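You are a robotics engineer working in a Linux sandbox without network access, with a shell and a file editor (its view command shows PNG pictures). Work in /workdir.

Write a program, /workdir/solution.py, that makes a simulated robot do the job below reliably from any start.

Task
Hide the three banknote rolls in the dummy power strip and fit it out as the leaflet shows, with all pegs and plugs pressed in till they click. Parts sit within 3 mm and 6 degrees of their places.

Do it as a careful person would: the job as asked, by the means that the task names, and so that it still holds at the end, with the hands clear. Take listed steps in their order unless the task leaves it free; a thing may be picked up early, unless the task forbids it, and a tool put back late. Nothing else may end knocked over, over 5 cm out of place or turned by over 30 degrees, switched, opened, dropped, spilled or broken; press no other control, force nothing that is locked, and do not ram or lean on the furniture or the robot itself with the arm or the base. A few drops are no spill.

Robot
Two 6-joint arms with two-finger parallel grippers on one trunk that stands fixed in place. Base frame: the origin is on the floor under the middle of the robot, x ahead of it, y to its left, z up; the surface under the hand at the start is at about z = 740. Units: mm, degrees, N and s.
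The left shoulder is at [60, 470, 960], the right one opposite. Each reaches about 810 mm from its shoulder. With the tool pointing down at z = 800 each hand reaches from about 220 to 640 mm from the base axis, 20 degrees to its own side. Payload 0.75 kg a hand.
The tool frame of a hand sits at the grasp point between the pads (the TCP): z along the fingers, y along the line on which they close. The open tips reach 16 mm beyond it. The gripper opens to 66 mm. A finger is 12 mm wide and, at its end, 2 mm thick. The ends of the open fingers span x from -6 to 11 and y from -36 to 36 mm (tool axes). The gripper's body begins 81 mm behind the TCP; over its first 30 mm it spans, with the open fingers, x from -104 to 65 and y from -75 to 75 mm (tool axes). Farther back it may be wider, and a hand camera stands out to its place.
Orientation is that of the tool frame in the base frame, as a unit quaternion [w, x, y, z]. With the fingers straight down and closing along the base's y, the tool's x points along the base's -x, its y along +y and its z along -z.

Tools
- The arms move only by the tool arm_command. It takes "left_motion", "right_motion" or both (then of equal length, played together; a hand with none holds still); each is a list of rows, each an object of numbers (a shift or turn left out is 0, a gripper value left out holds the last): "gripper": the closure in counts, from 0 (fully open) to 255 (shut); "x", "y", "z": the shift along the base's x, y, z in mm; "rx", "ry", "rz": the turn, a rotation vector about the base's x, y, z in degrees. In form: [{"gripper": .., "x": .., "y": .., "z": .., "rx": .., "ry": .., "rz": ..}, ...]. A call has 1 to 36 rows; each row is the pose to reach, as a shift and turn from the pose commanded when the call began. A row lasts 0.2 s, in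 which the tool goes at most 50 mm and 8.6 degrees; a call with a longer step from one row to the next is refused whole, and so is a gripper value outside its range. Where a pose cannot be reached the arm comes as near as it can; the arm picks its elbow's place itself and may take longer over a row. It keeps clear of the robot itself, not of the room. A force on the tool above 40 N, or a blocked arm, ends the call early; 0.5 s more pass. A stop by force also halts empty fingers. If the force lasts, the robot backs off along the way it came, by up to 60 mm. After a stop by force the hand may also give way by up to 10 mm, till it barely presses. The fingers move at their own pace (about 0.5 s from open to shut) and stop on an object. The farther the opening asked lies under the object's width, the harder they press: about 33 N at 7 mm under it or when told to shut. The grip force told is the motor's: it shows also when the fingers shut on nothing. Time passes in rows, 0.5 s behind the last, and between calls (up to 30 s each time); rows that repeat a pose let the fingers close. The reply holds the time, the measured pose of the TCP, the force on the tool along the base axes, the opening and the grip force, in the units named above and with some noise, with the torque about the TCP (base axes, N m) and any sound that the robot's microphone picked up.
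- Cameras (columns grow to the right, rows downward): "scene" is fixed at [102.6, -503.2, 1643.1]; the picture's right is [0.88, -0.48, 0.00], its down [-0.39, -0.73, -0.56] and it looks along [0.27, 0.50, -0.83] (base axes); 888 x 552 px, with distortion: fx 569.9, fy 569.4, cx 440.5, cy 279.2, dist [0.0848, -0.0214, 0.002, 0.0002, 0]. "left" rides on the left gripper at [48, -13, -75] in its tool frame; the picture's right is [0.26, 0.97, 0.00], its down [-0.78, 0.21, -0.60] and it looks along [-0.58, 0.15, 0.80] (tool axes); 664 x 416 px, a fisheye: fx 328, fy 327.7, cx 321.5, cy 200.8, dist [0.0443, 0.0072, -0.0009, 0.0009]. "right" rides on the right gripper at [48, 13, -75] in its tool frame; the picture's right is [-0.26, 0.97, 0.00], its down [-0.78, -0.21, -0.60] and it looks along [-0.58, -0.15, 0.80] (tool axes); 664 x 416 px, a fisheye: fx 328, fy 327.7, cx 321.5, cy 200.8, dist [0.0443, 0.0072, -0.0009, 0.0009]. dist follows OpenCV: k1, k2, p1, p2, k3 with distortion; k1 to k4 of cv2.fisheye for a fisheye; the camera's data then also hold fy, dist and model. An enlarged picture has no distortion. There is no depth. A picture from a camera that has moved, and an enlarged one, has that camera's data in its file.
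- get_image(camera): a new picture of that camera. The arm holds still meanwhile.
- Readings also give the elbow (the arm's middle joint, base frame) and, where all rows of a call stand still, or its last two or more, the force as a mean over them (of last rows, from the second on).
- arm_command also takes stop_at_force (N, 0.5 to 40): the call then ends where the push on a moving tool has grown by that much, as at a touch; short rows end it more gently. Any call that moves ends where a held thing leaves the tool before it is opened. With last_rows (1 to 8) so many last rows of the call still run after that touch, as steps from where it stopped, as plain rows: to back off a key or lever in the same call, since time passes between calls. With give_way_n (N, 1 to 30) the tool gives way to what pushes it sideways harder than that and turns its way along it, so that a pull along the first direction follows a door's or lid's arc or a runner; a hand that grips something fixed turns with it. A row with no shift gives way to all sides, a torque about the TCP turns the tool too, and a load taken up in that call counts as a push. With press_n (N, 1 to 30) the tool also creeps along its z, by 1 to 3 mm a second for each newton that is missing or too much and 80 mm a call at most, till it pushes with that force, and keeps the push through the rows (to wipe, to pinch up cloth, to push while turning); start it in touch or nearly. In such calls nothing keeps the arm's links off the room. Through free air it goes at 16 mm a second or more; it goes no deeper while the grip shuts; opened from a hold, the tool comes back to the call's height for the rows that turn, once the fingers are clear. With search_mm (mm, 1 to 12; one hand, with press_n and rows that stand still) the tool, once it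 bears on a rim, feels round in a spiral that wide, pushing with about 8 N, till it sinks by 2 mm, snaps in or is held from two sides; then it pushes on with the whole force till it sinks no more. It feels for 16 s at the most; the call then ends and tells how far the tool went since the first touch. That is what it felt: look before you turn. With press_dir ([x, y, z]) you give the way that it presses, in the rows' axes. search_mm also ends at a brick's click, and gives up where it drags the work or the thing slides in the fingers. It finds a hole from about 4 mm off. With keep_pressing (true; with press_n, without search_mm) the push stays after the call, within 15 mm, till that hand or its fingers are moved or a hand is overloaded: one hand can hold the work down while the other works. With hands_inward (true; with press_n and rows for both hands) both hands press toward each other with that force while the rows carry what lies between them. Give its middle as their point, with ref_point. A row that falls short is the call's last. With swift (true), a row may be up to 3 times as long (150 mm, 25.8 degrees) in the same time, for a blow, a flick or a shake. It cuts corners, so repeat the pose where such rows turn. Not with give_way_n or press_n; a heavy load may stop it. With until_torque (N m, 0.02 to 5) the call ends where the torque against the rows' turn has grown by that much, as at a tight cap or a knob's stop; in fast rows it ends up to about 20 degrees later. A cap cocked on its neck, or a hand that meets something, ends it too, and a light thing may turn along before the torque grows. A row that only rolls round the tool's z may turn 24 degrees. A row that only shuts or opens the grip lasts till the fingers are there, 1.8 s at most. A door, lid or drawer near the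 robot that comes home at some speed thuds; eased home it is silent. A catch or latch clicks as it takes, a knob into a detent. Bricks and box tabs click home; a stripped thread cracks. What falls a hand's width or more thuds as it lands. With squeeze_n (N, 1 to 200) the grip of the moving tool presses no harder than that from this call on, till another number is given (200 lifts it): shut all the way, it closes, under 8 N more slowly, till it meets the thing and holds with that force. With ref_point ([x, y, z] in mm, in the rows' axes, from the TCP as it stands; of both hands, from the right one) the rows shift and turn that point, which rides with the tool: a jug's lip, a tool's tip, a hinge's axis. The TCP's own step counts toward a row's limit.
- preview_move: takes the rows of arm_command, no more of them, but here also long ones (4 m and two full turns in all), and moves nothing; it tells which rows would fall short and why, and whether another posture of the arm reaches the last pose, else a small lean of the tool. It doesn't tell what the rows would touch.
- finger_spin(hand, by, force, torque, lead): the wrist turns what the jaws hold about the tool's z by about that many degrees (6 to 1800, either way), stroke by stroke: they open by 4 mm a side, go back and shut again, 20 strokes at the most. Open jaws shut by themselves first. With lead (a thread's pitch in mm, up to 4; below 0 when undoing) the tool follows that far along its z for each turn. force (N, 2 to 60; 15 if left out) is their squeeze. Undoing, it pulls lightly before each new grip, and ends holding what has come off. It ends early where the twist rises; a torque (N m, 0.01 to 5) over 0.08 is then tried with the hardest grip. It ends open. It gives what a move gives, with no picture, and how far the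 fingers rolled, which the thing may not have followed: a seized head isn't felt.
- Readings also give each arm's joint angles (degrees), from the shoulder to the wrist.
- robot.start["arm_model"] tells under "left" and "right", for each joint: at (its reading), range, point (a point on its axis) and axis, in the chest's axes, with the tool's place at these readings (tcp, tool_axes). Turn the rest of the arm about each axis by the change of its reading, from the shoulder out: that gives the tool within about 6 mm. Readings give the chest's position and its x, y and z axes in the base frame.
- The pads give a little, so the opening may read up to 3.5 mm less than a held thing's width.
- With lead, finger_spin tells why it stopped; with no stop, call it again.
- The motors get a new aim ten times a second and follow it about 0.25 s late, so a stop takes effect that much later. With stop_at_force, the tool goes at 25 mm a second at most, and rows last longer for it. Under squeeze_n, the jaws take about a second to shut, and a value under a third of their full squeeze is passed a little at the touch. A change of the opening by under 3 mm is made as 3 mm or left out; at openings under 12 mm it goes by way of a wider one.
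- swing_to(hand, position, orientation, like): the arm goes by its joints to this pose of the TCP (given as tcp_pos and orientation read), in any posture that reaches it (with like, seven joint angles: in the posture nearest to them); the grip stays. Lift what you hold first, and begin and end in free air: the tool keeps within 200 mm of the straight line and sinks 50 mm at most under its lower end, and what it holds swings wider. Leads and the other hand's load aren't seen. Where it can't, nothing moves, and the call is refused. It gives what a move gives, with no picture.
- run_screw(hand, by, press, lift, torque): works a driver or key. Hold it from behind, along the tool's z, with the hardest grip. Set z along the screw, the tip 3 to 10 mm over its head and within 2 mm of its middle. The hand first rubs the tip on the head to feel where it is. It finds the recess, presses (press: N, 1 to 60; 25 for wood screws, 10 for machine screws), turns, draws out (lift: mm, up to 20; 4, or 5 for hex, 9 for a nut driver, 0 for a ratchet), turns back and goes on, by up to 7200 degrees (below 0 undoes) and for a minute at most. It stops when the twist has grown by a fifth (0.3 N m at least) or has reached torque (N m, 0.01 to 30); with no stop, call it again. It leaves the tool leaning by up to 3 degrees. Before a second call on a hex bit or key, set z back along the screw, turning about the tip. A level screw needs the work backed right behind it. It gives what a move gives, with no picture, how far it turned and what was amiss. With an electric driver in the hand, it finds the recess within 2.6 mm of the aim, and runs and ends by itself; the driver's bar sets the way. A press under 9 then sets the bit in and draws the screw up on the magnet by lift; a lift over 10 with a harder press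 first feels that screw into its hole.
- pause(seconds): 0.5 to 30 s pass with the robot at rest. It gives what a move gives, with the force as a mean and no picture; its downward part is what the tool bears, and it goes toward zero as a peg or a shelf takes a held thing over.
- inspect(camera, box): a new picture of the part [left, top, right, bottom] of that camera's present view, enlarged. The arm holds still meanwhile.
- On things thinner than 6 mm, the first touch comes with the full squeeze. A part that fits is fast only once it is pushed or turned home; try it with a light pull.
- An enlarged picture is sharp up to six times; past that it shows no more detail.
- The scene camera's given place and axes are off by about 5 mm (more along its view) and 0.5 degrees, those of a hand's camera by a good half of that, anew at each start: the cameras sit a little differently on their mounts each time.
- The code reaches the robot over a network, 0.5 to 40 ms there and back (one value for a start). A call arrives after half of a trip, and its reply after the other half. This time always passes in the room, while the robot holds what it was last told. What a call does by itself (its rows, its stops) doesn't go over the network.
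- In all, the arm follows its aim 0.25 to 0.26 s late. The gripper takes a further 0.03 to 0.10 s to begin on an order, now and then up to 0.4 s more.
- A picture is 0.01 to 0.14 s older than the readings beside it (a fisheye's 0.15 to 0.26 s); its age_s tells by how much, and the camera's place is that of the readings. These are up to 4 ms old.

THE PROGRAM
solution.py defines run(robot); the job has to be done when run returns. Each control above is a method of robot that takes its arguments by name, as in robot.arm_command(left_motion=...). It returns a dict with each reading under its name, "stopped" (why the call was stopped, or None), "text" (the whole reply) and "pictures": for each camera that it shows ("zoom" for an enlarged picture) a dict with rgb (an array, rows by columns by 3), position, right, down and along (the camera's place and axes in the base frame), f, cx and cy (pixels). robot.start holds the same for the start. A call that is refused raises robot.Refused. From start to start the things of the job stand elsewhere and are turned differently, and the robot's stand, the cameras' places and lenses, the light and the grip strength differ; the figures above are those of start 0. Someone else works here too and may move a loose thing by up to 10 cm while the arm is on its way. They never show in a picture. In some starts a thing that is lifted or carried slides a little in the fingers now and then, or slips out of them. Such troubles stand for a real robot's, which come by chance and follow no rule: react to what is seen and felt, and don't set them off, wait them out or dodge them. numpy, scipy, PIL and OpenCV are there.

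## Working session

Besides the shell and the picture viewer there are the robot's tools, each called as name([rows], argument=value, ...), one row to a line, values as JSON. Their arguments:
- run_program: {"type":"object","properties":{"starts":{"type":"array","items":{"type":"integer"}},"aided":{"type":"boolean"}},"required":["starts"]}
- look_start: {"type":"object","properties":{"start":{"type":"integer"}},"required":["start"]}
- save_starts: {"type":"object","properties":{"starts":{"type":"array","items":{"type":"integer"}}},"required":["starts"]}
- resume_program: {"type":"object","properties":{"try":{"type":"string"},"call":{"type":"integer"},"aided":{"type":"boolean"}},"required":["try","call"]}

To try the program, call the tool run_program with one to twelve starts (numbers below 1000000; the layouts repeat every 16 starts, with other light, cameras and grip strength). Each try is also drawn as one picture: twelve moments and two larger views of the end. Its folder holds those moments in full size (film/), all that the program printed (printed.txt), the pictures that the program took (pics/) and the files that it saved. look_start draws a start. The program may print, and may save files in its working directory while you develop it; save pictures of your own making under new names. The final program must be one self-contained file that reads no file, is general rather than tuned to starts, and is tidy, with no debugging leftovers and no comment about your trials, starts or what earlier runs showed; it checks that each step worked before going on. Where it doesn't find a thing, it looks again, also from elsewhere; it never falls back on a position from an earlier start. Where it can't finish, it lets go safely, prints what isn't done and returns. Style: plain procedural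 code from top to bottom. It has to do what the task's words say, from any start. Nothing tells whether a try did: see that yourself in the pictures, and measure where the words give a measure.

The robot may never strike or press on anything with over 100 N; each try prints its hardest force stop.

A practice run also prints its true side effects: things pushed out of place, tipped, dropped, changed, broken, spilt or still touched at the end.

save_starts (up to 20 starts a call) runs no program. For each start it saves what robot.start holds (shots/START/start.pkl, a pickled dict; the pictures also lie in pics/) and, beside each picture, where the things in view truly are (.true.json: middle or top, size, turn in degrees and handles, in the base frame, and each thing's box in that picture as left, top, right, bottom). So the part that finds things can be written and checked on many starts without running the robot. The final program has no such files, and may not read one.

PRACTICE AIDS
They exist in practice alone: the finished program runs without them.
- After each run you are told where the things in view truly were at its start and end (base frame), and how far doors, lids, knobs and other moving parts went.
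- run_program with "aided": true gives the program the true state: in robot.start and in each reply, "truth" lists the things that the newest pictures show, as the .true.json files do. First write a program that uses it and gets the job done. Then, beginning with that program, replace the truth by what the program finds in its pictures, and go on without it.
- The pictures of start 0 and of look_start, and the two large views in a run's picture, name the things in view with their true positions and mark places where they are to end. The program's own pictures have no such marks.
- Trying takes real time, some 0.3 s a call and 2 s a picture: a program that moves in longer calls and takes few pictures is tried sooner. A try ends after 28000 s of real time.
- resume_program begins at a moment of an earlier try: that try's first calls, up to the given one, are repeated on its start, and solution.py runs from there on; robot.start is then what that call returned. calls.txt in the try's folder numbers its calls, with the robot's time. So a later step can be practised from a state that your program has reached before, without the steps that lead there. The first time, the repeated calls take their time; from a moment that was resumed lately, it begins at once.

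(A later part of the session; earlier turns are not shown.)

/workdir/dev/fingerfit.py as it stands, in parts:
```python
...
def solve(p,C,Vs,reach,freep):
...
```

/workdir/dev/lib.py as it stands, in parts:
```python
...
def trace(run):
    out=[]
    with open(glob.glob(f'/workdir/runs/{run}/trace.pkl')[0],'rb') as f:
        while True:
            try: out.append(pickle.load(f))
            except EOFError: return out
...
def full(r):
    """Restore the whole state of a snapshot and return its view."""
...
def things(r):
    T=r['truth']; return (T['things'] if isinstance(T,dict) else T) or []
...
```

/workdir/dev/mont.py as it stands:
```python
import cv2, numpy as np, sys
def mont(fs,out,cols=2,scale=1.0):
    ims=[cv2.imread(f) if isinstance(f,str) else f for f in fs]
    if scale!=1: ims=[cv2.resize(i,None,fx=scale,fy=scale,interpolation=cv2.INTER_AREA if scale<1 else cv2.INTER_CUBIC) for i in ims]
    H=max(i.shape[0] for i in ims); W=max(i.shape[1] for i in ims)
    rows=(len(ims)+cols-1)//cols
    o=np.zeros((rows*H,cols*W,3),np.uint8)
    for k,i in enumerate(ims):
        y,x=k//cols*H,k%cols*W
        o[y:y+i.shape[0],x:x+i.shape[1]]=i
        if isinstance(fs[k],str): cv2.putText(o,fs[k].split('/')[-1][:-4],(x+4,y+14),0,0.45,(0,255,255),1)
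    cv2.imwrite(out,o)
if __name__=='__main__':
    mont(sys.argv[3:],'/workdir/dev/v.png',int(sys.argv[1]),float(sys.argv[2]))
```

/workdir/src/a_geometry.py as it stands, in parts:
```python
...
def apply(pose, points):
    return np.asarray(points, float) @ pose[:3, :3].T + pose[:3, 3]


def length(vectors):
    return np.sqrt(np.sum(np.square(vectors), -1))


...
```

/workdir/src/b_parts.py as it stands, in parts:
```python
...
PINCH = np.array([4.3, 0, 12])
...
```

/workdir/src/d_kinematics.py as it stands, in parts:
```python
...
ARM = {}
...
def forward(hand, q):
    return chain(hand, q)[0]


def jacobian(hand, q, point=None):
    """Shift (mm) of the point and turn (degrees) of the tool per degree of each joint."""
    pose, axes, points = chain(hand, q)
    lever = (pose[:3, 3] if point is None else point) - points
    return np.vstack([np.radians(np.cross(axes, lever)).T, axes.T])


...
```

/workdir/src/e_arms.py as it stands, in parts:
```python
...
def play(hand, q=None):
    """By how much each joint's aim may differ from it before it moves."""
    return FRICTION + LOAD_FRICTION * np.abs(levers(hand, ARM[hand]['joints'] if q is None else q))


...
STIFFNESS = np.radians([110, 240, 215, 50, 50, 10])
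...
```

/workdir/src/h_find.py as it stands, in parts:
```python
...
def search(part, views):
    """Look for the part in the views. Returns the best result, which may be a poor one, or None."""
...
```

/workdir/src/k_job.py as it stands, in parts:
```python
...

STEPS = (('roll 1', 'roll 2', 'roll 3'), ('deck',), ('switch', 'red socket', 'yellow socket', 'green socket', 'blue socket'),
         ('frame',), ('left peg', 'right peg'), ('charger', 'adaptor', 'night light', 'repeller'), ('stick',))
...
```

```bash
cd /workdir; show(){ awk -v p="$2" '/^=== /{on=index($0,p)>0} on' runs/$1/log.txt | grep "push\|snap\|thumb\|off seat\|force\|stands\|===" | sed 's/trim.*//; s/  */ /g' | cut -c1-135; }; show 029_start25 "night light"; show 028_start9 "repeller" | tail -42
```

```text
=== #741 night light clock 1287.4 cpu 134.96
 off seat [ 27.04 -132.69 -38.39 83.17 -46.37 -36.21] 0
 off seat [-164.72 -47.25 -38.27 71.59 -71.47 -67.5 ] 0
 off seat [-157.3 40.94 -37.72 72.38 -65.09 -68.78] 0
 push 0.0 read [-8.41 5.8 6.11 0.2 0.39 -0.16] off [ 0.31 -0.21 13.87] [0.14 1.38 0.61] 
 push 4.0 read [ 21.95 -12.9 -3.73 -0.06 0.1 0.05] off [-0.5 0.33 13.78] [-0.15 -0.03 0.15] 
 push 8.0 read [-8.91 4.49 8.66 -0.15 -0.21 0.3 ] off [-0.41 1.83 9.15] [0.07 0.78 0.3 ] 
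 push 12.0 read [15.44 -7.36 13.59 0. 0.11 0.19] off [0.27 1.26 8.65] [-0.22 0.33 0.66] 
 push 15.0 read [-0.96 2.04 18.33 -0.23 0.18 0.31] off [0.69 1.02 8.98] [-0.08 0.2 0.22] 
 push 18.0 read [ 17.18 -10.14 17.61 -0.37 -0.37 0.68] off [0.38 1.76 7.66] [ 0.1 -0.23 0.28] 
 push 20.0 read [-10.28 5.82 20.5 -0.47 -0.54 1.01] off [0.55 1.72 7.88] [ 0.26 0.12 -0.04] 
 push 22.0 read [ 24.21 -12.06 21.93 -0.06 -0.03 0. ] off [0.65 2.19 5.66] [ 0.22 -0.35 -0.3 ] 
 push 24.0 read [-7.12 7.27 26.09 -0.37 -0.17 0.35] off [0.81 1.84 5.94] [ 0.12 -0.21 0.08] 
 push 26.0 read [-11.82 8.89 26.63 -0.44 -0.66 0.71] off [0.8 1.57 6.29] [ 0.22 -0.01 -0.09] 
 #1057 arm_command stopped in row 4 (left hand): the force on the tool passed its limit at 40 N (the readings are from after the stop);
 off seat [-0.56 0.17 3.13 -2.85 0.45 -0. ] 1
 off seat [-1.5 1.35 3.23 -2.83 1.19 5.25] 1
 thumb left -30.0 315.0 0.28
 stands [-0.81 1.42 3.03 -2.92 1.21 3.31]
 push 0.0 read [-20.13 14.7 0.12 -0.16 -0.29 0.08] off [0.89 2.52 1.81] [ 0.21 0.48 -0.21] 
 push 4.0 read [10.66 -7.47 -1.44 -0.2 -0.28 -0.02] off [-0.23 1.29 1.49] [ 0.23 0.37 -0.07] 
 push 8.0 read [13.44 -9.29 5.67 -0.12 -0.14 -0.03] off [-0.37 1.27 1.7 ] [ 0.14 0. -0.07] 
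 push 12.0 read [-6.57 6.05 13.6 -0.06 -0.23 0.02] off [-0.41 1.19 2. ] [ 0.2 0.13 -0.07] 
 push 15.0 read [12.99 -9.1 21.13 0.33 0.22 -0.02] off [0.27 0.53 2.46] [ 0.07 0. -0.07] 
 push 18.0 read [ 5.42 -2.31 18.91 -0.34 -0.49 0.01] off [-0.07 1.14 2.9 ] [ 0.21 0.11 -0.05] 
 push 20.0 read [12.2 -7.63 23.24 -0.2 -0.45 -0.03] off [-0.17 1.08 3.12] [ 0.18 0. -0.06] 
 push 22.0 read [-10.35 9.25 21.04 -0.24 -0.56 -0.02] off [-0.48 1. 3.37] [ 0.21 0.11 -0.07] 
 push 24.0 read [-3.84 4.6 25.55 -0.05 -0.43 -0.02] off [-0.39 0.72 3.58] [ 0.18 0.05 -0.11] 
 #1083 arm_command stopped in row 5 (left hand): the force on the tool passed its limit at 40 N (the readings are from after the stop);
 off seat [-0.25 0.23 2.56 -6.68 0.35 -1.18] 2
 thumb left -30.0 315.0 0.26
 stands [-0.11 0.11 2.93 -6.47 0.13 -3.43]
 push 0.0 read [ 6.96 -5.37 3.05 0.2 0.31 -0.08] off [0.12 4.93 2.64] [ 0.49 0.85 -0.3 ] 
 push 4.0 read [11.23 -6.72 7.48 0.21 0.38 -0.04] off [0.35 3.18 0.77] [ 0.37 0.25 -0.05] 
 #1106 arm_command None ['heard: snap']
 push 8.0 read [ 1.79 0.15 12.34 -0.34 -0.21 0.05] off [-0.05 -0.9 0.18] [-0.31 -0.23 0.41] 
 off seat [-0.16 -0.67 2.35 0.59 -0.15 0. ] 3
=== #1050 repeller clock 1828.6 cpu 144.68
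 off seat [-232.82 -252.48 -41.53 73.8 62.85 63.54] 0
 off seat [-232.96 -252.47 -41.5 73.42 62.81 63.31] 0
 push 0.0 read [-26.59 -13.55 6.86 0.09 -0.11 -0.36] off [-0.22 1.79 10.57] [-0.18 0.44 0.11] 
 push 4.0 read [28.6 18.16 -5.84 0.2 0.11 0.34] off [-1.23 0.93 10.86] [ 0.07 -0.39 -0. ] 
 push 6.79 read [-17.6 -6.53 9.69 0.26 -0.24 -0.16] off [-1.28 1.52 9.04] [ 0.08 -0.08 0.28] 
 push 10.79 read [15.95 13.21 8.65 0.24 0.06 0.35] off [-1.41 1.24 7.4 ] [-0.16 -0.38 0.33] 
 push 13.79 read [-7.79 0.94 16.1 0.3 -0.18 -0.1 ] off [-1.18 1.56 6.39] [-0.06 0.04 0.04] 
 push 16.79 read [ 2.65 7.74 17.51 0.37 -0.21 -0.17] off [-1.11 1.87 6.67] [ 0.08 -0.09 0.09] 
 push 18.79 read [14.85 15.43 18.05 0.4 -0.03 0.11] off [-1.14 2.12 6.73] [ 0.24 -0.19 0.15] 
 push 20.79 read [23.86 20.87 18.18 0.57 0.14 0.21] off [-1.3 2.15 7.01] [ 0.23 -0.19 0.18] 
 push 21.91 read [18.26 18.34 19.31 0.8 0.06 0.11] off [-1.48 2.03 7.12] [ 0.2 0.12 -0. ] 
 #1189 arm_command stopped in row 2 (right hand): the force on the tool passed its limit at 40 N (the readings are from after the stop)
 off seat [ 0.56 1.55 1.28 -0.39 -1.08 0.04] 1
 off seat [ 0.69 0.12 1.44 -0.33 -0.53 -0.44] 1
 thumb right -35.0 45.0 0.4
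 stands [ 0.77 0.6 1.7 -0.15 -0.57 -0.5 ]
 push 0.0 read [19.25 16.76 4.36 -0.17 0.39 0.02] off [1.45 1.51 4.44] [ 0.81 -1.46 -0.09] 
 push 4.0 read [-12.93 -11.06 4.64 0.21 -0.35 0.02] off [-1.16 0.28 5.27] [0.11 0.07 0.07] 
 push 8.0 read [-14.04 -12.09 8.38 0.46 -0.32 -0.01] off [-1.12 0.33 5.89] [-0.07 0.44 0.03] 
 push 12.0 read [22.07 20.92 9.85 0. 0.03 -0.04] off [-2.29 -0.64 6.62] [-0.17 0.36 0.15] 
 push 15.0 read [-12.33 -10.62 16.1 0.3 -0.07 0.08] off [-1.44 -0.08 6.29] [-0.12 0.02 -0.04] 
 push 18.0 read [-13.48 -10.46 18.02 0.54 -0.49 -0.05] off [-1.8 -0.95 6.69] [-0.26 0.51 0.16] 
 push 20.0 read [-0.11 0.11 23.93 0.35 0.01 0.03] off [-1.13 -0.43 6.72] [-0.1 0.29 -0.19] 
 push 22.0 read [-2.76 -0.77 24.47 0.44 -0.18 -0.08] off [-0.83 -0.58 6.24] [-0.05 0.27 -0.04] 
 #1214 arm_command stopped in row 4 (right hand): the force on the tool passed its limit at 40 N (the readings are from after the stop)
 off seat [-0.4 0.04 0.56 1.01 -1.31 -0.33] 2
 off seat [ 0.01 0.53 -3.54 1.95 2.45 0.01] 2
 thumb right -35.0 45.0 0.39
 stands [ 0.44 0.59 -0.86 1.87 0. -0.02]
 push 0.0 read [19.3 17.96 4.56 -0.28 0.3 0.03] off [1.34 0.47 2.53] [ 1.14 -1.76 0.2 ] 
 push 4.0 read [-17.23 -16.54 6.72 0.46 -0.24 -0.01] off [-0.53 -0.21 2.93] [-0.01 -0.26 0.33] 
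 push 8.0 read [-12.26 -10.67 10.91 0.41 -0.36 0. ] off [-0.4 -0.21 3.47] [-0.17 0.37 0.18] 
 push 12.0 read [23.18 19.43 9.2 0.16 0.09 -0.04] off [-3.11 -1.8 4.53] [-0.27 0.43 -0.01] 
 push 15.0 read [-15.62 -14.7 17.48 0.52 -0.29 -0.01] off [-0.89 -0.98 4.46] [-0.25 0.01 -0.21] 
 push 18.0 read [-6.55 -5.41 21.39 0.25 -0.12 -0.09] off [-0.59 -0.7 4.96] [ 0.06 0.42 -0.11] 
 push 20.0 read [10.02 7.49 26.44 0.12 0.36 -0.05] off [-0.57 -0.4 5.18] [-0.18 0.11 -0.08] 
 push 22.0 read [-1.54 -1.56 25.11 0.62 -0.44 -0.06] off [-0.42 -0.21 5.6 ] [-0.06 0.13 -0. ] 
 #1236 arm_command stopped in row 4 (right hand): the force on the tool passed its limit at 40 N (the readings are from after the stop)
 off seat [-0.4 0.01 0.25 -0.15 -1.66 -0.21] 3
```

```bash
cd /workdir; cat > dev/t15.py <<'E'
import glob,re,collections
import numpy as np
rows=collections.defaultdict(list)
for f in sorted(glob.glob('/workdir/runs/0[23][089]_start*/log.txt')):
    if not re.search(r'/0(28|29|30)_',f): continue
    part=None; kind='held'; cur=None
    for l in open(f):
        if l.startswith('==='): part=' '.join(l.split('clock')[0].split()[2:])
        elif 'thumb' in l: kind='thumb '+l.split()[1]+' '+l.split()[2]
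        elif ' place ' in l: kind='held'
        elif ' push ' in l:
            fz=float(l.split()[1])
            if fz==0: cur=dict(f=f.split('/')[-2],kind=kind,snap=False,stop=False,force=0); rows[part].append(cur)
            cur['force']=fz; cur['read']=[float(x) for x in l.split('[')[1].split(']')[0].split()][:3]
        elif cur is not None and '#' in l and 'arm_command' in l:
            if 'snap' in l: cur['snap']=True
            if 'force' in l.lower() and 'None' not in l: cur['stop']=True
        elif 'off seat' in l: cur=None
for p,rs in rows.items():
    h=[r for r in rs if r['kind']=='held']; t=[r for r in rs if r['kind']!='held']
    print(p,'held',len(h),'snap',sum(r['snap'] for r in h),'stop',sum(r['stop'] for r in h),'| thumb',len(t),'snap',sum(r['snap'] for r in t),'stop',sum(r['stop'] for r in t), 'force at snap',np.percentile([r['force'] for r in rs if r['snap']],[10,50,90,100]))
for p,rs in rows.items():
    for r in rs:
        if not r['snap']: print('  ',p,r)
E
python dev/t15.py
```

```text
left peg held 26 snap 24 stop 2 | thumb 2 snap 2 stop 0 force at snap [15. 18. 21. 26.]
right peg held 26 snap 25 stop 2 | thumb 1 snap 1 stop 0 force at snap [15. 18. 21. 30.]
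charger held 26 snap 25 stop 0 | thumb 0 snap 0 stop 0 force at snap [12. 15. 18. 22.]
night light held 26 snap 21 stop 9 | thumb 10 snap 5 stop 7 force at snap [15. 18. 26. 26.]
adaptor held 25 snap 25 stop 0 | thumb 0 snap 0 stop 0 force at snap [18. 20. 22. 24.]
repeller held 26 snap 23 stop 4 | thumb 5 snap 1 stop 4 force at snap [18. 22. 26. 26.]
stick held 24 snap 24 stop 0 | thumb 0 snap 0 stop 0 force at snap [12.  15.  19.4 22. ]
   left peg {'f': '028_start12', 'kind': 'held', 'snap': False, 'stop': True, 'force': 26.0, 'read': [-4.02, -7.69, 29.29]}
   left peg {'f': '028_start8', 'kind': 'held', 'snap': False, 'stop': True, 'force': 22.0, 'read': [-12.01, -0.59, 32.31]}
   right peg {'f': '028_start12', 'kind': 'held', 'snap': False, 'stop': True, 'force': 26.0, 'read': [-6.22, 3.26, 34.5]}
   charger {'f': '028_start14', 'kind': 'held', 'snap': False, 'stop': False, 'force': 26.0, 'read': [5.89, -8.74, 28.02]}
   night light {'f': '028_start11', 'kind': 'held', 'snap': False, 'stop': True, 'force': 23.82, 'read': [-13.19, 6.83, 21.92]}
   night light {'f': '028_start14', 'kind': 'held', 'snap': False, 'stop': True, 'force': 24.0, 'read': [-0.99, 0.7, 26.53]}
   night light {'f': '028_start14', 'kind': 'thumb right -30.0', 'snap': False, 'stop': True, 'force': 24.0, 'read': [-13.42, -13.95, 24.95]}
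   night light {'f': '028_start14', 'kind': 'thumb right -30.0', 'snap': False, 'stop': True, 'force': 24.0, 'read': [16.65, 9.47, 31.22]}
   night light {'f': '028_start14', 'kind': 'thumb right -25.0', 'snap': False, 'stop': True, 'force': 26.0, 'read': [17.67, 11.67, 27.01]}
   night light {'f': '028_start14', 'kind': 'thumb right -25.0', 'snap': False, 'stop': True, 'force': 24.0, 'read': [-16.38, -15.61, 23.38]}
   night light {'f': '028_start9', 'kind': 'held', 'snap': False, 'stop': True, 'force': 22.0, 'read': [-6.42, -8.54, 23.54]}
   night light {'f': '029_start24', 'kind': 'held', 'snap': False, 'stop': True, 'force': 26.0, 'read': [-13.31, -4.08, 25.62]}
   night light {'f': '029_start25', 'kind': 'held', 'snap': False, 'stop': True, 'force': 26.0, 'read': [-11.82, 8.89, 26.63]}
   night light {'f': '029_start25', 'kind': 'thumb left -30.0', 'snap': False, 'stop': True, 'force': 24.0, 'read': [-3.84, 4.6, 25.55]}
   repeller {'f': '028_start8', 'kind': 'held', 'snap': False, 'stop': True, 'force': 26.0, 'read': [-3.73, 6.58, 22.86]}
   repeller {'f': '028_start8', 'kind': 'thumb right -20.0', 'snap': False, 'stop': True, 'force': 24.8, 'read': [9.02, 11.92, 30.53]}
   repeller {'f': '028_start8', 'kind': 'thumb right -15.0', 'snap': False, 'stop': True, 'force': 24.0, 'read': [7.94, 10.23, 23.25]}
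   repeller {'f': '028_start9', 'kind': 'held', 'snap': False, 'stop': True, 'force': 21.91, 'read': [18.26, 18.34, 19.31]}
   repeller {'f': '028_start9', 'kind': 'thumb right -35.0', 'snap': False, 'stop': True, 'force': 22.0, 'read': [-2.76, -0.77, 24.47]}
   repeller {'f': '028_start9', 'kind': 'thumb right -35.0', 'snap': False, 'stop': True, 'force': 22.0, 'read': [-1.54, -1.56, 25.11]}
   repeller {'f': '030_start31', 'kind': 'held', 'snap': False, 'stop': True, 'force': 26.0, 'read': [5.4, 11.71, 22.66]}
```

```bash
cd /workdir/dev; export OMP_NUM_THREADS=1; cat > t16.py <<'E'
from lib import *
for run,name,word in (('028_start8','repeller','repeller'),('028_start9','repeller','repeller'),('028_start9','night light','night'),('028_start14','night light','night'),('029_start25','night light','night'),('029_start24','night light','night'),('030_start31','repeller','repeller'),('028_start11','night light','night')):
    T=trace(run); last=None; print(run,name)
    for r in T:
        t=[t for t in things(r) if word in t['name']]
        p=r['parts'][name]
        s=[x for x in things(r) if ('blue socket' if name=='repeller' else 'green socket') in x['name']]
        if t and t[0]['centre'][2]>805 and t[0]['centre'][2]<830 and s:
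            row=(list(np.array(t[0]['centre'])-np.r_[s[0]['centre'][:2],0]),t[0].get('tilt'),p['pressed'],p.get('clicked'))
            row=str(row).replace('np.float64','')
            if row!=last: print('   ',r['call'],r['tag'],row)
            last=row
E
python t16.py; for r in 028_start8 028_start9 028_start14 029_start25; do grep "^===" ../runs/$r/log.txt | grep "night\|repel" | sed "s/^/$r /"; done
```

```text
028_start8 repeller
    1214 load ([(0.0), (-1.0), (825.0)], 1, 0, False)
    1229 watch ([(0.0), (-2.0), (814.0)], 4, 1, False)
    1233 watch ([(0.0), (-1.0), (814.0)], 4, 1, False)
    1251 watch ([(0.0), (0.0), (813.0)], 1, 2, False)
    1274 watch ([(0.0), (0.0), (813.0)], 1, 3, False)
    1313 at ([(0.0), (0.0), (813.0)], 0, 3, False)
028_start9 repeller
    1180 load ([(0.0), (-1.0), (826.0)], 0, 0, False)
    1194 watch ([(-1.0), (0.0), (816.0)], 1, 1, False)
    1217 watch ([(0.0), (-1.0), (814.0)], 4, 2, False)
    1239 watch ([(0.0), (-1.0), (814.0)], 3, 3, False)
028_start9 night light
    853 watch ([(0.0), (-2.0), (820.0)], 4, 1, False)
    870 watch ([(0.0), (0.0), (819.0)], 0, 2, True)
    951 watch ([(0.0), (-1.0), (819.0)], 0, 2, True)
    1039 load ([(0.0), (0.0), (819.0)], 0, 2, True)
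    1102 load ([(0.0), (-1.0), (819.0)], 0, 2, True)
    1180 load ([(0.0), (0.0), (819.0)], 0, 2, True)
    1313 load ([(0.0), (0.0), (818.0)], 0, 2, True)
    1321 watch ([(0.0), (0.0), (819.0)], 0, 2, True)
028_start14 night light
    962 load ([(-1.0), (0.0), (829.0)], 1, 0, False)
    976 watch ([(-1.0), (-2.0), (822.0)], 5, 1, False)
    998 watch ([(0.0), (-2.0), (820.0)], 5, 2, False)
    1022 watch ([(0.0), (-2.0), (820.0)], 4, 3, False)
    1046 watch ([(0.0), (-2.0), (820.0)], 4, 4, False)
    1069 watch ([(0.0), (-2.0), (820.0)], 4, 5, False)
    1092 watch ([(0.0), (-1.0), (819.0)], 1, 6, True)
    1118 load ([(0.0), (-1.0), (819.0)], 0, 6, True)
    1134 load ([(0.0), (0.0), (819.0)], 0, 6, True)
029_start25 night light
    994 load ([(1.0), (-3.0), (828.0)], 5, 0, False)
    1062 watch ([(0.0), (2.0), (820.0)], 4, 1, False)
    1086 watch ([(0.0), (2.0), (820.0)], 4, 2, False)
    1109 watch ([(0.0), (-1.0), (819.0)], 1, 3, True)
    1182 load ([(0.0), (0.0), (819.0)], 1, 3, True)
    1194 watch ([(0.0), (-1.0), (819.0)], 1, 3, True)
    1282 watch ([(0.0), (0.0), (819.0)], 1, 3, True)
    1319 load ([(0.0), (-1.0), (819.0)], 1, 3, True)
    1330 watch ([(0.0), (0.0), (819.0)], 1, 3, True)
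    1408 watch ([(0.0), (-1.0), (819.0)], 1, 3, True)
029_start24 night light
    919 watch ([(0.0), (-2.0), (820.0)], 4, 1, False)
    943 watch ([(0.0), (0.0), (819.0)], 1, 2, True)
    966 load ([(0.0), (0.0), (819.0)], 0, 2, True)
    994 watch ([(0.0), (-1.0), (819.0)], 0, 2, True)
    1099 load ([(0.0), (0.0), (819.0)], 0, 2, True)
030_start31 repeller
    1478 load ([(0.0), (1.0), (825.0)], 1, 0, False)
    1493 watch ([(0.0), (0.0), (816.0)], 1, 1, False)
    1498 watch ([(0.0), (-1.0), (816.0)], 1, 1, False)
    1514 watch ([(0.0), (0.0), (813.0)], 2, 2, True)
028_start11 night light
    836 watch ([(0.0), (1.0), (820.0)], 4, 1, False)
    855 watch ([(0.0), (0.0), (819.0)], 1, 2, True)
    892 load ([(0.0), (1.0), (819.0)], 1, 2, True)
    902 watch ([(0.0), (0.0), (819.0)], 1, 2, True)
    1027 watch ([(0.0), (1.0), (819.0)], 1, 2, True)
028_start8 === #971 night light clock 1643.1 cpu 142.69
028_start8 === #1044 repeller clock 1761.8 cpu 149.66
028_start8 === #1109 repeller clock 1923.1 cpu 159.57
028_start8 === #1174 repeller clock 2085.2 cpu 170.26
028_start9 === #761 night light clock 1343.2 cpu 119.04
028_start9 === #1050 repeller clock 1828.6 cpu 144.68
028_start14 === #891 night light clock 1569.2 cpu 130.44
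028_start14 === #1093 repeller clock 1924.4 cpu 146.02
029_start25 === #741 night light clock 1287.4 cpu 134.96
029_start25 === #1283 repeller clock 2147.0 cpu 180.81
```

```bash
cd /workdir; show(){ awk -v p="$2" '/^=== /{on=index($0,p)>0} on' runs/$1/log.txt | grep "push\|snap\|thumb\|off seat\|force\|stands\|===\|plan" | sed 's/  */ /g' | cut -c1-175; }; show 028_start8 "repeller" | tail -42; show 030_start31 repeller | tail -22;  grep -l "press_n" dev/*.py runs/*/solution.py | head -20
```

```text
 push 0.0 read [-9.4 -5.15 6.51 -0.1 0.29 0.29] off [ 0.96 1.96 11.51] [0. 0.77 0.16] trim [0. 0. 0. 0. 0. 0.]
 push 4.0 read [21.3 12.99 -4.38 0.33 0.13 0.2 ] off [ 0.19 1.32 11.08] [ 0.14 -0.28 0.09] trim [0. 0. 0. 0. 0. 0.]
 push 8.0 read [ 8.29 8.75 7.15 0.2 -0.43 -0.08] off [ 0.18 1.66 11.63] [ 0.34 -0.5 0.12] trim [-0.06 -0.02 -0.01 -0.13 0.14 0.21]
 push 12.0 read [-3.73 3.16 9.25 0.44 -0.51 -0.33] off [ 0.06 0.87 10.03] [-0.18 -0.24 0.21] trim [-0.13 0.02 -0.21 -0.48 0.44 0.75]
 push 15.0 read [23.23 18.23 10.88 0.25 -0.19 0.38] off [-0.27 -0.35 7.03] [-0.31 -0.37 0.03] trim [-0.22 -0.02 -0.07 -0.28 0.45 0.69]
 push 18.0 read [-6.22 2.84 17.78 0.35 -0.73 -0.42] off [-0.07 0.13 6.87] [-0.02 -0.43 0.18] trim [-0.3 0.14 -0.28 -0.08 0.68 0.72]
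 push 20.0 read [-1.7 5. 19.12 0.42 -0.52 -0.27] off [-0.13 0.49 7.03] [ 0.1 -0.25 0.08] trim [-0.34 0.24 -0.48 -0.13 0.87 1.04]
 push 22.0 read [-1.83 5.32 19.86 0.62 -0.5 -0.24] off [-0.19 0.16 7.08] [-0.09 -0.12 -0.04] trim [-0.38 0.3 -0.62 -0.26 1.01 1.3 ]
 push 24.0 read [-4.58 5.47 21.63 0.45 -0.85 -0.5 ] off [-0.37 0.1 7.42] [-0.03 -0.07 0.05] trim [-0.42 0.36 -0.71 -0.21 1.13 1.28]
 push 26.0 read [-3.73 6.58 22.86 0.54 -0.81 -0.56] off [-0.27 0.31 7.57] [ 0.06 -0.08 0.15] trim [-0.45 0.4 -0.79 -0.22 1.18 1.34]
 #1224 arm_command stopped in row 13 (right hand): the force on the tool passed its limit at 40 N (the readings are from after the stop); the commanded pose is now the measure
 off seat [-0.38 -0.79 -0.41 2.53 -0.25 -0.29] 1
 off seat [-2.52 -1.03 -0.5 2.53 -0.13 0.63] 1
 thumb right -20.0 45.0 0.1
 stands [-2.69 -0.29 -0.48 2.93 -0.12 0.62]
 #1238 arm_command None ['heard: snap']
 push 0.0 read [13.25 11.22 9.88 -0.29 0.38 0.09] off [-2.01 0.3 1.75] [ 0.18 -0.07 -0.07] trim [0. 0. 0. 0. 0. 0.]
 push 4.0 read [-9.47 -6.02 8.92 -0.13 0.12 0. ] off [-1.32 1. 2.25] [ 0.33 -0.25 0.42] trim [0. 0. 0. 0. 0. 0.]
 push 8.0 read [-11.52 -8.39 11.71 0.36 -0.17 0.05] off [-1.22 0.9 2.51] [-0.06 0.3 0.1 ] trim [-0.05 0.26 -0.55 -0.15 0.53 0.26]
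 push 12.0 read [16.99 16.91 12.76 -0.24 0.33 -0.03] off [-2.14 -0.63 2.76] [-0. 0.06 -0.11] trim [-0.1 0.17 -0.34 -0.25 0.25 0.29]
 push 15.0 read [-13.15 -8.95 18.02 0.26 -0.32 -0.02] off [-1.74 -0.1 2.9 ] [ 0.01 0.31 -0.21] trim [-0.16 0.47 -0.9 -0.23 0.49 0.16]
 push 18.0 read [-11.99 -7.15 21.61 0.23 0.03 -0.15] off [-0.87 0.63 2.83] [0.05 0.18 0.04] trim [-0.19 0.57 -1.07 -0.31 0.41 0.01]
 push 20.0 read [17.41 18. 27.18 -0.27 0.34 0.01] off [-0.84 0.75 2.75] [0.11 0.13 0.04] trim [-0.22 0.55 -1.03 -0.41 0.33 0.03]
 push 20.8 read [ 3.21 6.5 25.64 0.24 -0.04 -0.04] off [-0.89 0.67 2.87] [0.09 0.08 0.05] trim [-0.25 0.56 -1.04 -0.52 0.32 0.05]
 push 22.8 read [ 8.09 10.94 29.52 -0.02 0.45 0. ] off [-0.77 0.86 3.01] [ 0.08 -0.01 0.11] trim [-0.29 0.59 -1.11 -0.6 0.34 0.07]
 push 24.8 read [ 9.02 11.92 30.53 -0.19 0.4 -0.01] off [-1. 1. 2.96] [0.03 0.09 0.12] trim [-0.34 0.62 -1.17 -0.64 0.41 0.1 ]
 #1248 arm_command stopped in row 5 (right hand): the force on the tool passed its limit at 40 N (the readings are from after the stop); the commanded pose is now the measured
 off seat [ 0.12 0.48 -1.99 0.13 1.25 0.55] 2
 off seat [-1.83 -0.08 -2.27 0.12 1.17 1.07] 2
 thumb right -15.0 45.0 0.2
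 stands [-1.97 0.33 -2.19 0.26 1.23 1.12]
 push 0.0 read [19.47 16.65 3.96 -0.25 0.31 0.04] off [-0.45 0.87 0.65] [ 0.85 -1.14 0.15] trim [0. 0. 0. 0. 0. 0.]
 push 4.0 read [-20.02 -15.9 5.14 0.13 -0.23 -0.02] off [-1.28 0.18 1.06] [ 0.26 0.05 -0.21] trim [0. 0. 0. 0. 0. 0.]
 push 8.0 read [-4.1 -2.61 12.28 -0.09 0.39 -0.04] off [-0.84 0.21 1.18] [-0.17 0.31 0.05] trim [-0.02 0.26 -0.53 -0.11 0.34 -0.12]
 push 12.0 read [20.87 19.14 9.67 -0.11 0.32 -0.03] off [-1.41 -0.02 1.61] [ 0.12 -0.09 0.03] trim [-0.04 0.11 -0.2 -0.15 -0.04 -0.12]
 push 15.0 read [-12.13 -9.1 15.08 0.43 -0.24 -0.03] off [-1.53 0.36 1.63] [-0.05 0.07 0.1 ] trim [-0.09 0.44 -0.84 -0.16 0.36 -0.14]
 push 18.0 read [-14.26 -9.64 18.29 0.22 -0.29 -0.05] off [-1.2 0.61 1.8 ] [0.05 0.09 0.06] trim [-0.16 0.56 -1.08 -0.16 0.43 -0.15]
 push 20.0 read [-9.27 -5.51 22.41 0.11 0.23 -0.03] off [-0.9 0.79 1.87] [0.05 0.02 0.06] trim [-0.21 0.64 -1.22 -0.22 0.47 -0.16]
 push 22.0 read [-2.35 1.01 24.65 -0.03 0.11 -0.05] off [-0.71 0.63 2.12] [-0.02 0.1 0.04] trim [-0.27 0.68 -1.31 -0.25 0.53 -0.18]
 push 24.0 read [ 7.94 10.23 23.25 0.29 -0.28 -0.08] off [-0.63 0.68 2.31] [0.01 0.09 0.04] trim [-0.31 0.64 -1.22 -0.28 0.43 -0.19]
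 #1271 arm_command stopped in row 3 (right hand): the force on the tool passed its limit at 40 N (the readings are from after the stop); the commanded pose is now the measured
 off seat [ 0.15 0.59 -2.64 -1.07 1.08 0.03] 3
 push 15.0 read [ 5.96 6.19 15.57 0.38 0.23 0.39] off [-0.55 1.19 8.02] [ 0.17 0.01 -0.05] trim [-0.13 0.05 -0.05 0.12 -0.05 0.19]
 push 18.0 read [-0.26 4.24 17.36 0.68 0.04 0.11] off [-0.47 1.33 7.96] [ 0.09 -0.1 0.06] trim [-0.19 0.05 -0.12 -0.06 0.04 0.29]
 push 20.0 read [11.2 11.82 18.24 0.57 -0.09 0.08] off [-0.44 1.31 7.79] [ 0.06 -0.1 -0.04] trim [-0.27 0.04 -0.12 -0.15 0.11 0.37]
 push 22.0 read [-0.45 6.83 20.32 0.68 -0.27 -0.39] off [-0.43 1.26 8.02] [-0. -0.14 0.04] trim [-0.36 0.05 -0.17 -0.24 0.25 0.42]
 push 24.0 read [10.17 13.22 21.86 0.53 -0.32 -0.1 ] off [-0.43 1.32 8.22] [ 0.09 -0.13 0.03] trim [-0.45 0.06 -0.19 -0.25 0.37 0.45]
 push 26.0 read [ 5.4 11.71 22.66 0.71 -0.36 -0.36] off [-0.49 1.45 8.55] [ 0.14 -0.09 0.04] trim [-0.54 0.06 -0.22 -0.36 0.48 0.56]
 #1488 arm_command stopped in row 6 (right hand): the force on the tool passed its limit at 40 N (the readings are from after the stop); the commanded pose is now the measured
 off seat [-0.17 -0.42 3.13 0.18 -0.18 -0.03] 1
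 off seat [-0.66 -0.27 1.72 2.75 -0.97 -0.19] 1
 thumb right -20.0 45.0 0.1
 stands [-0.11 -0.32 3.87 2.63 0.51 -0. ]
 push 0.0 read [-9.22 -8.1 4.03 -0.29 0.28 0. ] off [ 0.38 -1.61 5.21] [ 0.09 -0.22 0.06] trim [0. 0. 0. 0. 0. 0.]
 push 4.0 read [-17.56 -16.56 4.8 0.24 -0.31 0.01] off [ 0.68 -1.21 5.45] [-0.16 0.35 -0.07] trim [0. 0. 0. 0. 0. 0.]
 push 8.0 read [18.62 15.28 4.68 -0.03 0.13 0.02] off [-0.28 -1.31 6.01] [-0.1 0.19 -0.21] trim [ 0.1 -0.16 0.35 -0.09 -0.41 0.07]
 push 12.0 read [-12.41 -12.96 13.3 0.32 -0.25 -0.04] off [ 0.5 -0.85 6.23] [-0.15 0.06 -0.05] trim [ 0.15 -0.1 0.26 -0.09 -0.51 -0.01]
 push 15.0 read [20.64 16.02 16.34 -0.14 0.21 -0.04] off [-0.1 -1.15 6.19] [-0.08 -0.03 -0.05] trim [ 0.19 -0.15 0.37 -0.04 -0.66 -0.02]
 push 18.0 read [-12.13 -12.62 17.9 0.27 -0.32 -0.08] off [ 0.02 -0.96 6.52] [-0.08 0.01 0.05] trim [ 0.22 -0.02 0.15 0.01 -0.58 -0.03]
 push 20.0 read [ 4.29 1. 22.86 -0.28 0.2 0.01] off [-0.69 -1.84 4.34] [-0.39 0.47 -0.02] trim [ 0.25 0.05 0.02 0.02 -0.55 0.04]
 push 22.0 read [ 7.31 3.69 20.97 0.07 -0.18 0.01] off [-0.69 -1.72 4.44] [-0.33 0.47 -0.07] trim [ 0.31 -0.01 0.2 0.01 -1.05 0.08]
 #1511 arm_command None ['heard: snap']
 push 24.0 read [22.91 16.58 26.36 -0.13 0.32 -0.07] off [ 0.42 -1.04 4.26] [ 0.2 -0.19 -0.14] trim [ 0.37 -0.05 0.36 -0.03 -1.51 0.09]
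 off seat [ 0.4 -0.44 -0.18 0.13 0.35 -0.05] 2
dev/e6.py
dev/e8.py
runs/017_start1/solution.py
runs/018_start1/solution.py
runs/019_start1/solution.py
runs/020_start1/solution.py
runs/021_start1/solution.py
runs/022_start0/solution.py
runs/022_start1/solution.py
runs/022_start2/solution.py
runs/022_start3/solution.py
runs/022_start4/solution.py
runs/022_start5/solution.py
runs/022_start6/solution.py
runs/022_start7/solution.py
runs/023_start10/solution.py
runs/023_start11/solution.py
runs/023_start12/solution.py
runs/023_start13/solution.py
runs/023_start14/solution.py
```

```bash
cd /workdir/dev; export OMP_NUM_THREADS=1; awk '/^=== /{on=index($0,"charger")>0} on' ../runs/028_start14/log.txt | grep "push\|snap\|off seat" | sed 's/trim.*//; s/  */ /g' | tail -5 | cut -c1-140; cat > t17.py <<'E'
from lib import *
for run,calls in (('028_start14',(962,998)),('028_start9',(1180,1194)),('029_start25',(994,1062)),('028_start8',(1214,))):
  T=trace(run)
  for c in calls:
    r=[r for r in T if r['call']==c][0]; full(r); hand=r['hand']; q=ARM[hand]['joints']
    S=jacobian(hand,q); S[:3]=np.degrees(S[:3]); fr=play(hand)*STIFFNESS
    print(run,c,hand,'q',q,'friction',fr)
    for F in (24,28,32):
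      out=[]
      for H in ((0,0),(0,5),(0,-5),(5,0),(-5,0)):
        load=np.r_[H,-F]@np.degrees(jacobian(hand,q,apply(forward(hand,q),PINCH))[:3])/1000
        w=-np.linalg.solve(S.T,load+fr*np.tanh(load/fr))*1000
        out.append(w[:3] if H==(0,0) else round(float(length(w[:3])),1))
      print('   ',F,out,round(float(length(out[0])),1))
E
python t17.py
```

```text
 off seat [ 4.9 -22.39 18.37 -69.52 -69.75 -68.96] 1
 off seat [ 4.99 -23.08 17.67 -69.29 -69.53 -68.94] 1
 off seat [ 5.08 -22.34 18.43 -69.05 -69.8 -68.99] 1
 off seat [ 4.79 -22.79 21.96 -70.13 -70.3 -68.57] 1
 off seat [ 4.69 -24.78 17.77 -69.56 -69.91 -68.89] 1
028_start14 962 right q [ 31.02  49.87  62.81  41.38  39.86 110.73] friction [0.35 5.91 1.95 0.13 0.24 0.04]
    24 [array([-7.62, -4.39, 33.73]), 35.9, 34.7, 36.3, 34.2] 34.9
    28 [array([-7.73, -4.45, 37.79]), 39.8, 38.6, 40.1, 38.2] 38.8
    32 [array([-7.77, -4.48, 41.81]), 43.6, 42.6, 44.0, 42.2] 42.8
028_start14 998 right q [38.6  47.34 47.99  1.83 51.66 -7.79] friction [0.35 6.07 1.99 0.13 0.24 0.04]
    24 [array([-10.49,  -8.51,  31.13]), 35.6, 33.1, 35.8, 32.8] 33.9
    28 [array([-10.63,  -8.64,  35.15]), 39.2, 37.0, 39.5, 36.7] 37.7
    32 [array([-10.68,  -8.7 ,  39.15]), 42.9, 40.8, 43.1, 40.5] 41.5
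028_start9 1180 right q [29.36 67.61 36.89 60.47 58.95 94.59] friction [0.35 6.22 1.96 0.13 0.24 0.04]
    24 [array([-14.89,  -8.15,  34.63]), 39.9, 38.0, 40.3, 37.0] 38.6
    28 [array([-15.2 ,  -8.3 ,  38.69]), 43.7, 41.8, 44.0, 40.9] 42.4
    32 [array([-15.36,  -8.37,  42.71]), 47.3, 45.6, 47.7, 44.8] 46.2
028_start9 1194 right q [29.43 63.   37.8  57.4  60.45 97.61] friction [0.35 6.21 1.96 0.13 0.24 0.04]
    24 [array([-15.17,  -8.22,  33.32]), 39.0, 36.8, 39.3, 35.8] 37.5
    28 [array([-15.43,  -8.36,  37.37]), 42.6, 40.6, 43.0, 39.7] 41.3
    32 [array([-15.53,  -8.42,  41.39]), 46.2, 44.4, 46.6, 43.6] 45.0
029_start25 994 left q [ 29.49  62.67  35.09  35.86  65.02 111.19] friction [0.35 6.16 1.96 0.13 0.24 0.04]
    24 [array([-17.01,   9.42,  32.47]), 37.0, 39.4, 40.1, 35.9] 37.8
    28 [array([-17.29,   9.58,  36.51]), 40.7, 43.0, 43.8, 39.7] 41.5
    32 [array([-17.42,   9.64,  40.53]), 44.4, 46.5, 47.3, 43.5] 45.2
029_start25 1062 left q [ 30.24  49.36  55.35  41.6   47.58 110.86] friction [0.35 6.01 1.97 0.13 0.24 0.04]
    24 [array([-9.52,  5.33, 32.8 ]), 34.2, 35.7, 36.3, 33.6] 34.6
    28 [array([-9.65,  5.41, 36.84]), 38.2, 39.5, 40.0, 37.6] 38.5
    32 [array([-9.7 ,  5.44, 40.86]), 42.1, 43.3, 43.8, 41.5] 42.3
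028_start8 1214 right q [ 29.    48.47  65.61  52.92  53.01 -86.58] friction [0.35 5.72 1.92 0.13 0.24 0.04]
    24 [array([-6.33, -3.47, 33.92]), 35.6, 34.6, 36.1, 33.9] 34.7
    28 [array([-6.46, -3.53, 37.98]), 39.5, 38.6, 40.0, 38.0] 38.7
    32 [array([-6.52, -3.56, 42.  ]), 43.4, 42.6, 43.9, 42.0] 42.7
```

```bash
cd /workdir/dev; export OMP_NUM_THREADS=1; cat > t17.py <<'E'
from lib import *
for run,calls in (('028_start14',(962,998)),('028_start9',(1180,1194)),('029_start25',(994,1062)),('028_start8',(1214,))):
  T=trace(run)
  for c in calls:
    r=[r for r in T if r['call']==c][0]; full(r); hand=r['hand']; q=ARM[hand]['joints']
    S=jacobian(hand,q); S[:3]=np.degrees(S[:3]); fr=play(hand)*STIFFNESS
    print(run,c,hand)
    for al in (0.2,0.35,0.5):
      out=[]; F=30
      for H in ((0,0),(0,5),(0,-5),(5,0),(-5,0)):
        load=np.r_[H,-F]@np.degrees(jacobian(hand,q,apply(forward(hand,q),PINCH))[:3])/1000
        w=-np.linalg.solve(S.T,load+fr*np.tanh(load/fr)*(1,al,1,1,1,1))*1000
        out.append(w[:3] if H==(0,0) else round(float(length(w[:3])),1))
      print('   ',al,out,round(float(length(out[0])),1))
E
python t17.py;  awk '/^=== /{on=index($0,"charger")>0} on' ../runs/028_start14/log.txt | grep "push\|snap\|off seat\|SETB\|===" | sed 's/trim.*//; s/  */ /g' | head -24 | cut -c1-140
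```

```text
028_start14 962 right
    0.2 [array([ 7.82,  4.9 , 32.21]), 33.2, 34.7, 32.7, 35.1] 33.5
    0.35 [array([ 4.9 ,  3.14, 33.63]), 34.1, 35.0, 33.8, 35.3] 34.1
    0.5 [array([ 1.98,  1.39, 35.06]), 35.4, 35.8, 35.2, 35.9] 35.1
028_start14 998 right
    0.2 [array([ 9.91,  7.75, 34.69]), 36.2, 38.3, 35.9, 38.6] 36.9
    0.35 [array([ 6.05,  4.67, 35.15]), 35.7, 37.0, 35.5, 37.2] 36.0
    0.5 [array([ 2.2 ,  1.59, 35.62]), 35.9, 36.4, 35.8, 36.4] 35.7
028_start9 1180 right
    0.2 [array([16.31,  9.43, 31.33]), 35.7, 38.2, 35.4, 39.0] 36.6
    0.35 [array([10.38,  6.1 , 33.09]), 34.8, 36.4, 34.7, 37.0] 35.2
    0.5 [array([ 4.46,  2.76, 34.84]), 35.3, 36.0, 35.3, 36.2] 35.2
028_start9 1194 right
    0.2 [array([15.46,  9.07, 32.6 ]), 36.4, 38.8, 36.5, 39.7] 37.2
    0.35 [array([ 9.66,  5.79, 33.87]), 35.3, 36.9, 35.5, 37.5] 35.7
    0.5 [array([ 3.86,  2.52, 35.14]), 35.5, 36.2, 35.7, 36.4] 35.4
029_start25 994 left
    0.2 [array([16.89, -9.76, 33.15]), 40.1, 37.6, 36.6, 41.0] 38.5
    0.35 [array([10.47, -6.12, 34.16]), 37.5, 35.8, 35.2, 38.1] 36.3
    0.5 [array([ 4.05, -2.49, 35.17]), 36.3, 35.6, 35.3, 36.5] 35.5
029_start25 1062 left
    0.2 [array([ 9.15, -5.55, 33.13]), 36.0, 34.5, 33.8, 36.5] 34.8
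    0.35 [array([ 5.62, -3.49, 34.2 ]), 35.8, 34.8, 34.4, 36.1] 34.8
    0.5 [array([ 2.09, -1.43, 35.27]), 36.0, 35.6, 35.4, 36.1] 35.4
028_start8 1214 right
    0.2 [array([ 8.16,  4.58, 32.51]), 33.6, 34.9, 33.5, 34.9] 33.8
    0.35 [array([ 5.42,  3.05, 33.91]), 34.5, 35.4, 34.5, 35.2] 34.5
    0.5 [array([ 2.67,  1.53, 35.32]), 35.7, 36.1, 35.8, 35.8] 35.4
=== #793 charger clock 1416.8 cpu 123.28
 off seat [ -6.73 -373.04 -46.48 -54.63 76.97 55.3 ] 0
 off seat [-179.22 -151.29 -46.37 -68.21 -68.39 -69.1 ] 0
 SETBACK it slid in the fingers
 push 0.0 read [-8.66 8.76 8.04 0.26 0.13 0.33] off [ 1.51 -0.57 12.1 ] [ 0. -1.18 -0.23] 
 push 4.0 read [-8.88 11.4 4.94 -0.24 -0.26 -0.28] off [-1.1 -0.06 10.59] [ 0.06 0.08 -0.04] 
 push 8.0 read [-0.19 -1.65 11.04 0.2 -0.16 0.16] off [-0.98 0.23 7.03] [-0.21 0.17 0.29] 
 push 12.0 read [ 1.18 -2.29 16.78 0.03 -0.1 0.16] off [-0.31 -0.19 7.58] [-0.13 -0.05 0.13] 
 push 15.0 read [ 10.82 -14.16 18.45 -0.13 -0.22 0.01] off [-0.26 -0.34 7.94] [ 0.01 -0.23 -0.13] 
 push 18.0 read [-2.41 3.17 20.61 -0.26 -0.61 -0.43] off [-1.03 -0.33 8.09] [ 0.23 0.03 -0.32] 
 push 20.0 read [-4.37 6.55 22.63 -0.29 -0.57 -0.72] off [-1.28 -0.14 8.45] [ 0.2 0.07 -0.13] 
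 push 22.0 read [-2.09 1.23 25.53 -0.23 -0.58 -0.6 ] off [-0.97 -0.31 8.61] [ 0.14 0.1 -0.16] 
 push 24.0 read [ 7.29 -9.96 26.83 -0.26 -0.64 -0.52] off [-1.28 -0.38 7.65] [-0.16 0.15 0.12] 
 push 26.0 read [ 5.89 -8.74 28.02 -0.13 -0.61 -0.32] off [-1.24 -0.22 7.5 ] [-0.11 0.2 0.05] 
 SETBACK it slipped out of the fingers
=== #1239 charger clock 2189.3 cpu 161.02
 off seat [ 4.82 -21.74 18.35 -69.54 -69.66 -68.87] 1
 SETBACK it is not where it was
 off seat [ 4.95 -23.25 17.82 -69.24 -69.23 -68.99] 1
 SETBACK it is not where it was
 off seat [ 5.28 -23.95 11.83 -67.18 -67.83 -69.72] 1
 SETBACK it is not where it was
=== #1305 charger clock 2357.0 cpu 179.25
 off seat [ 4.84 -22.84 18.26 -69.85 -69.65 -68.87] 1
```

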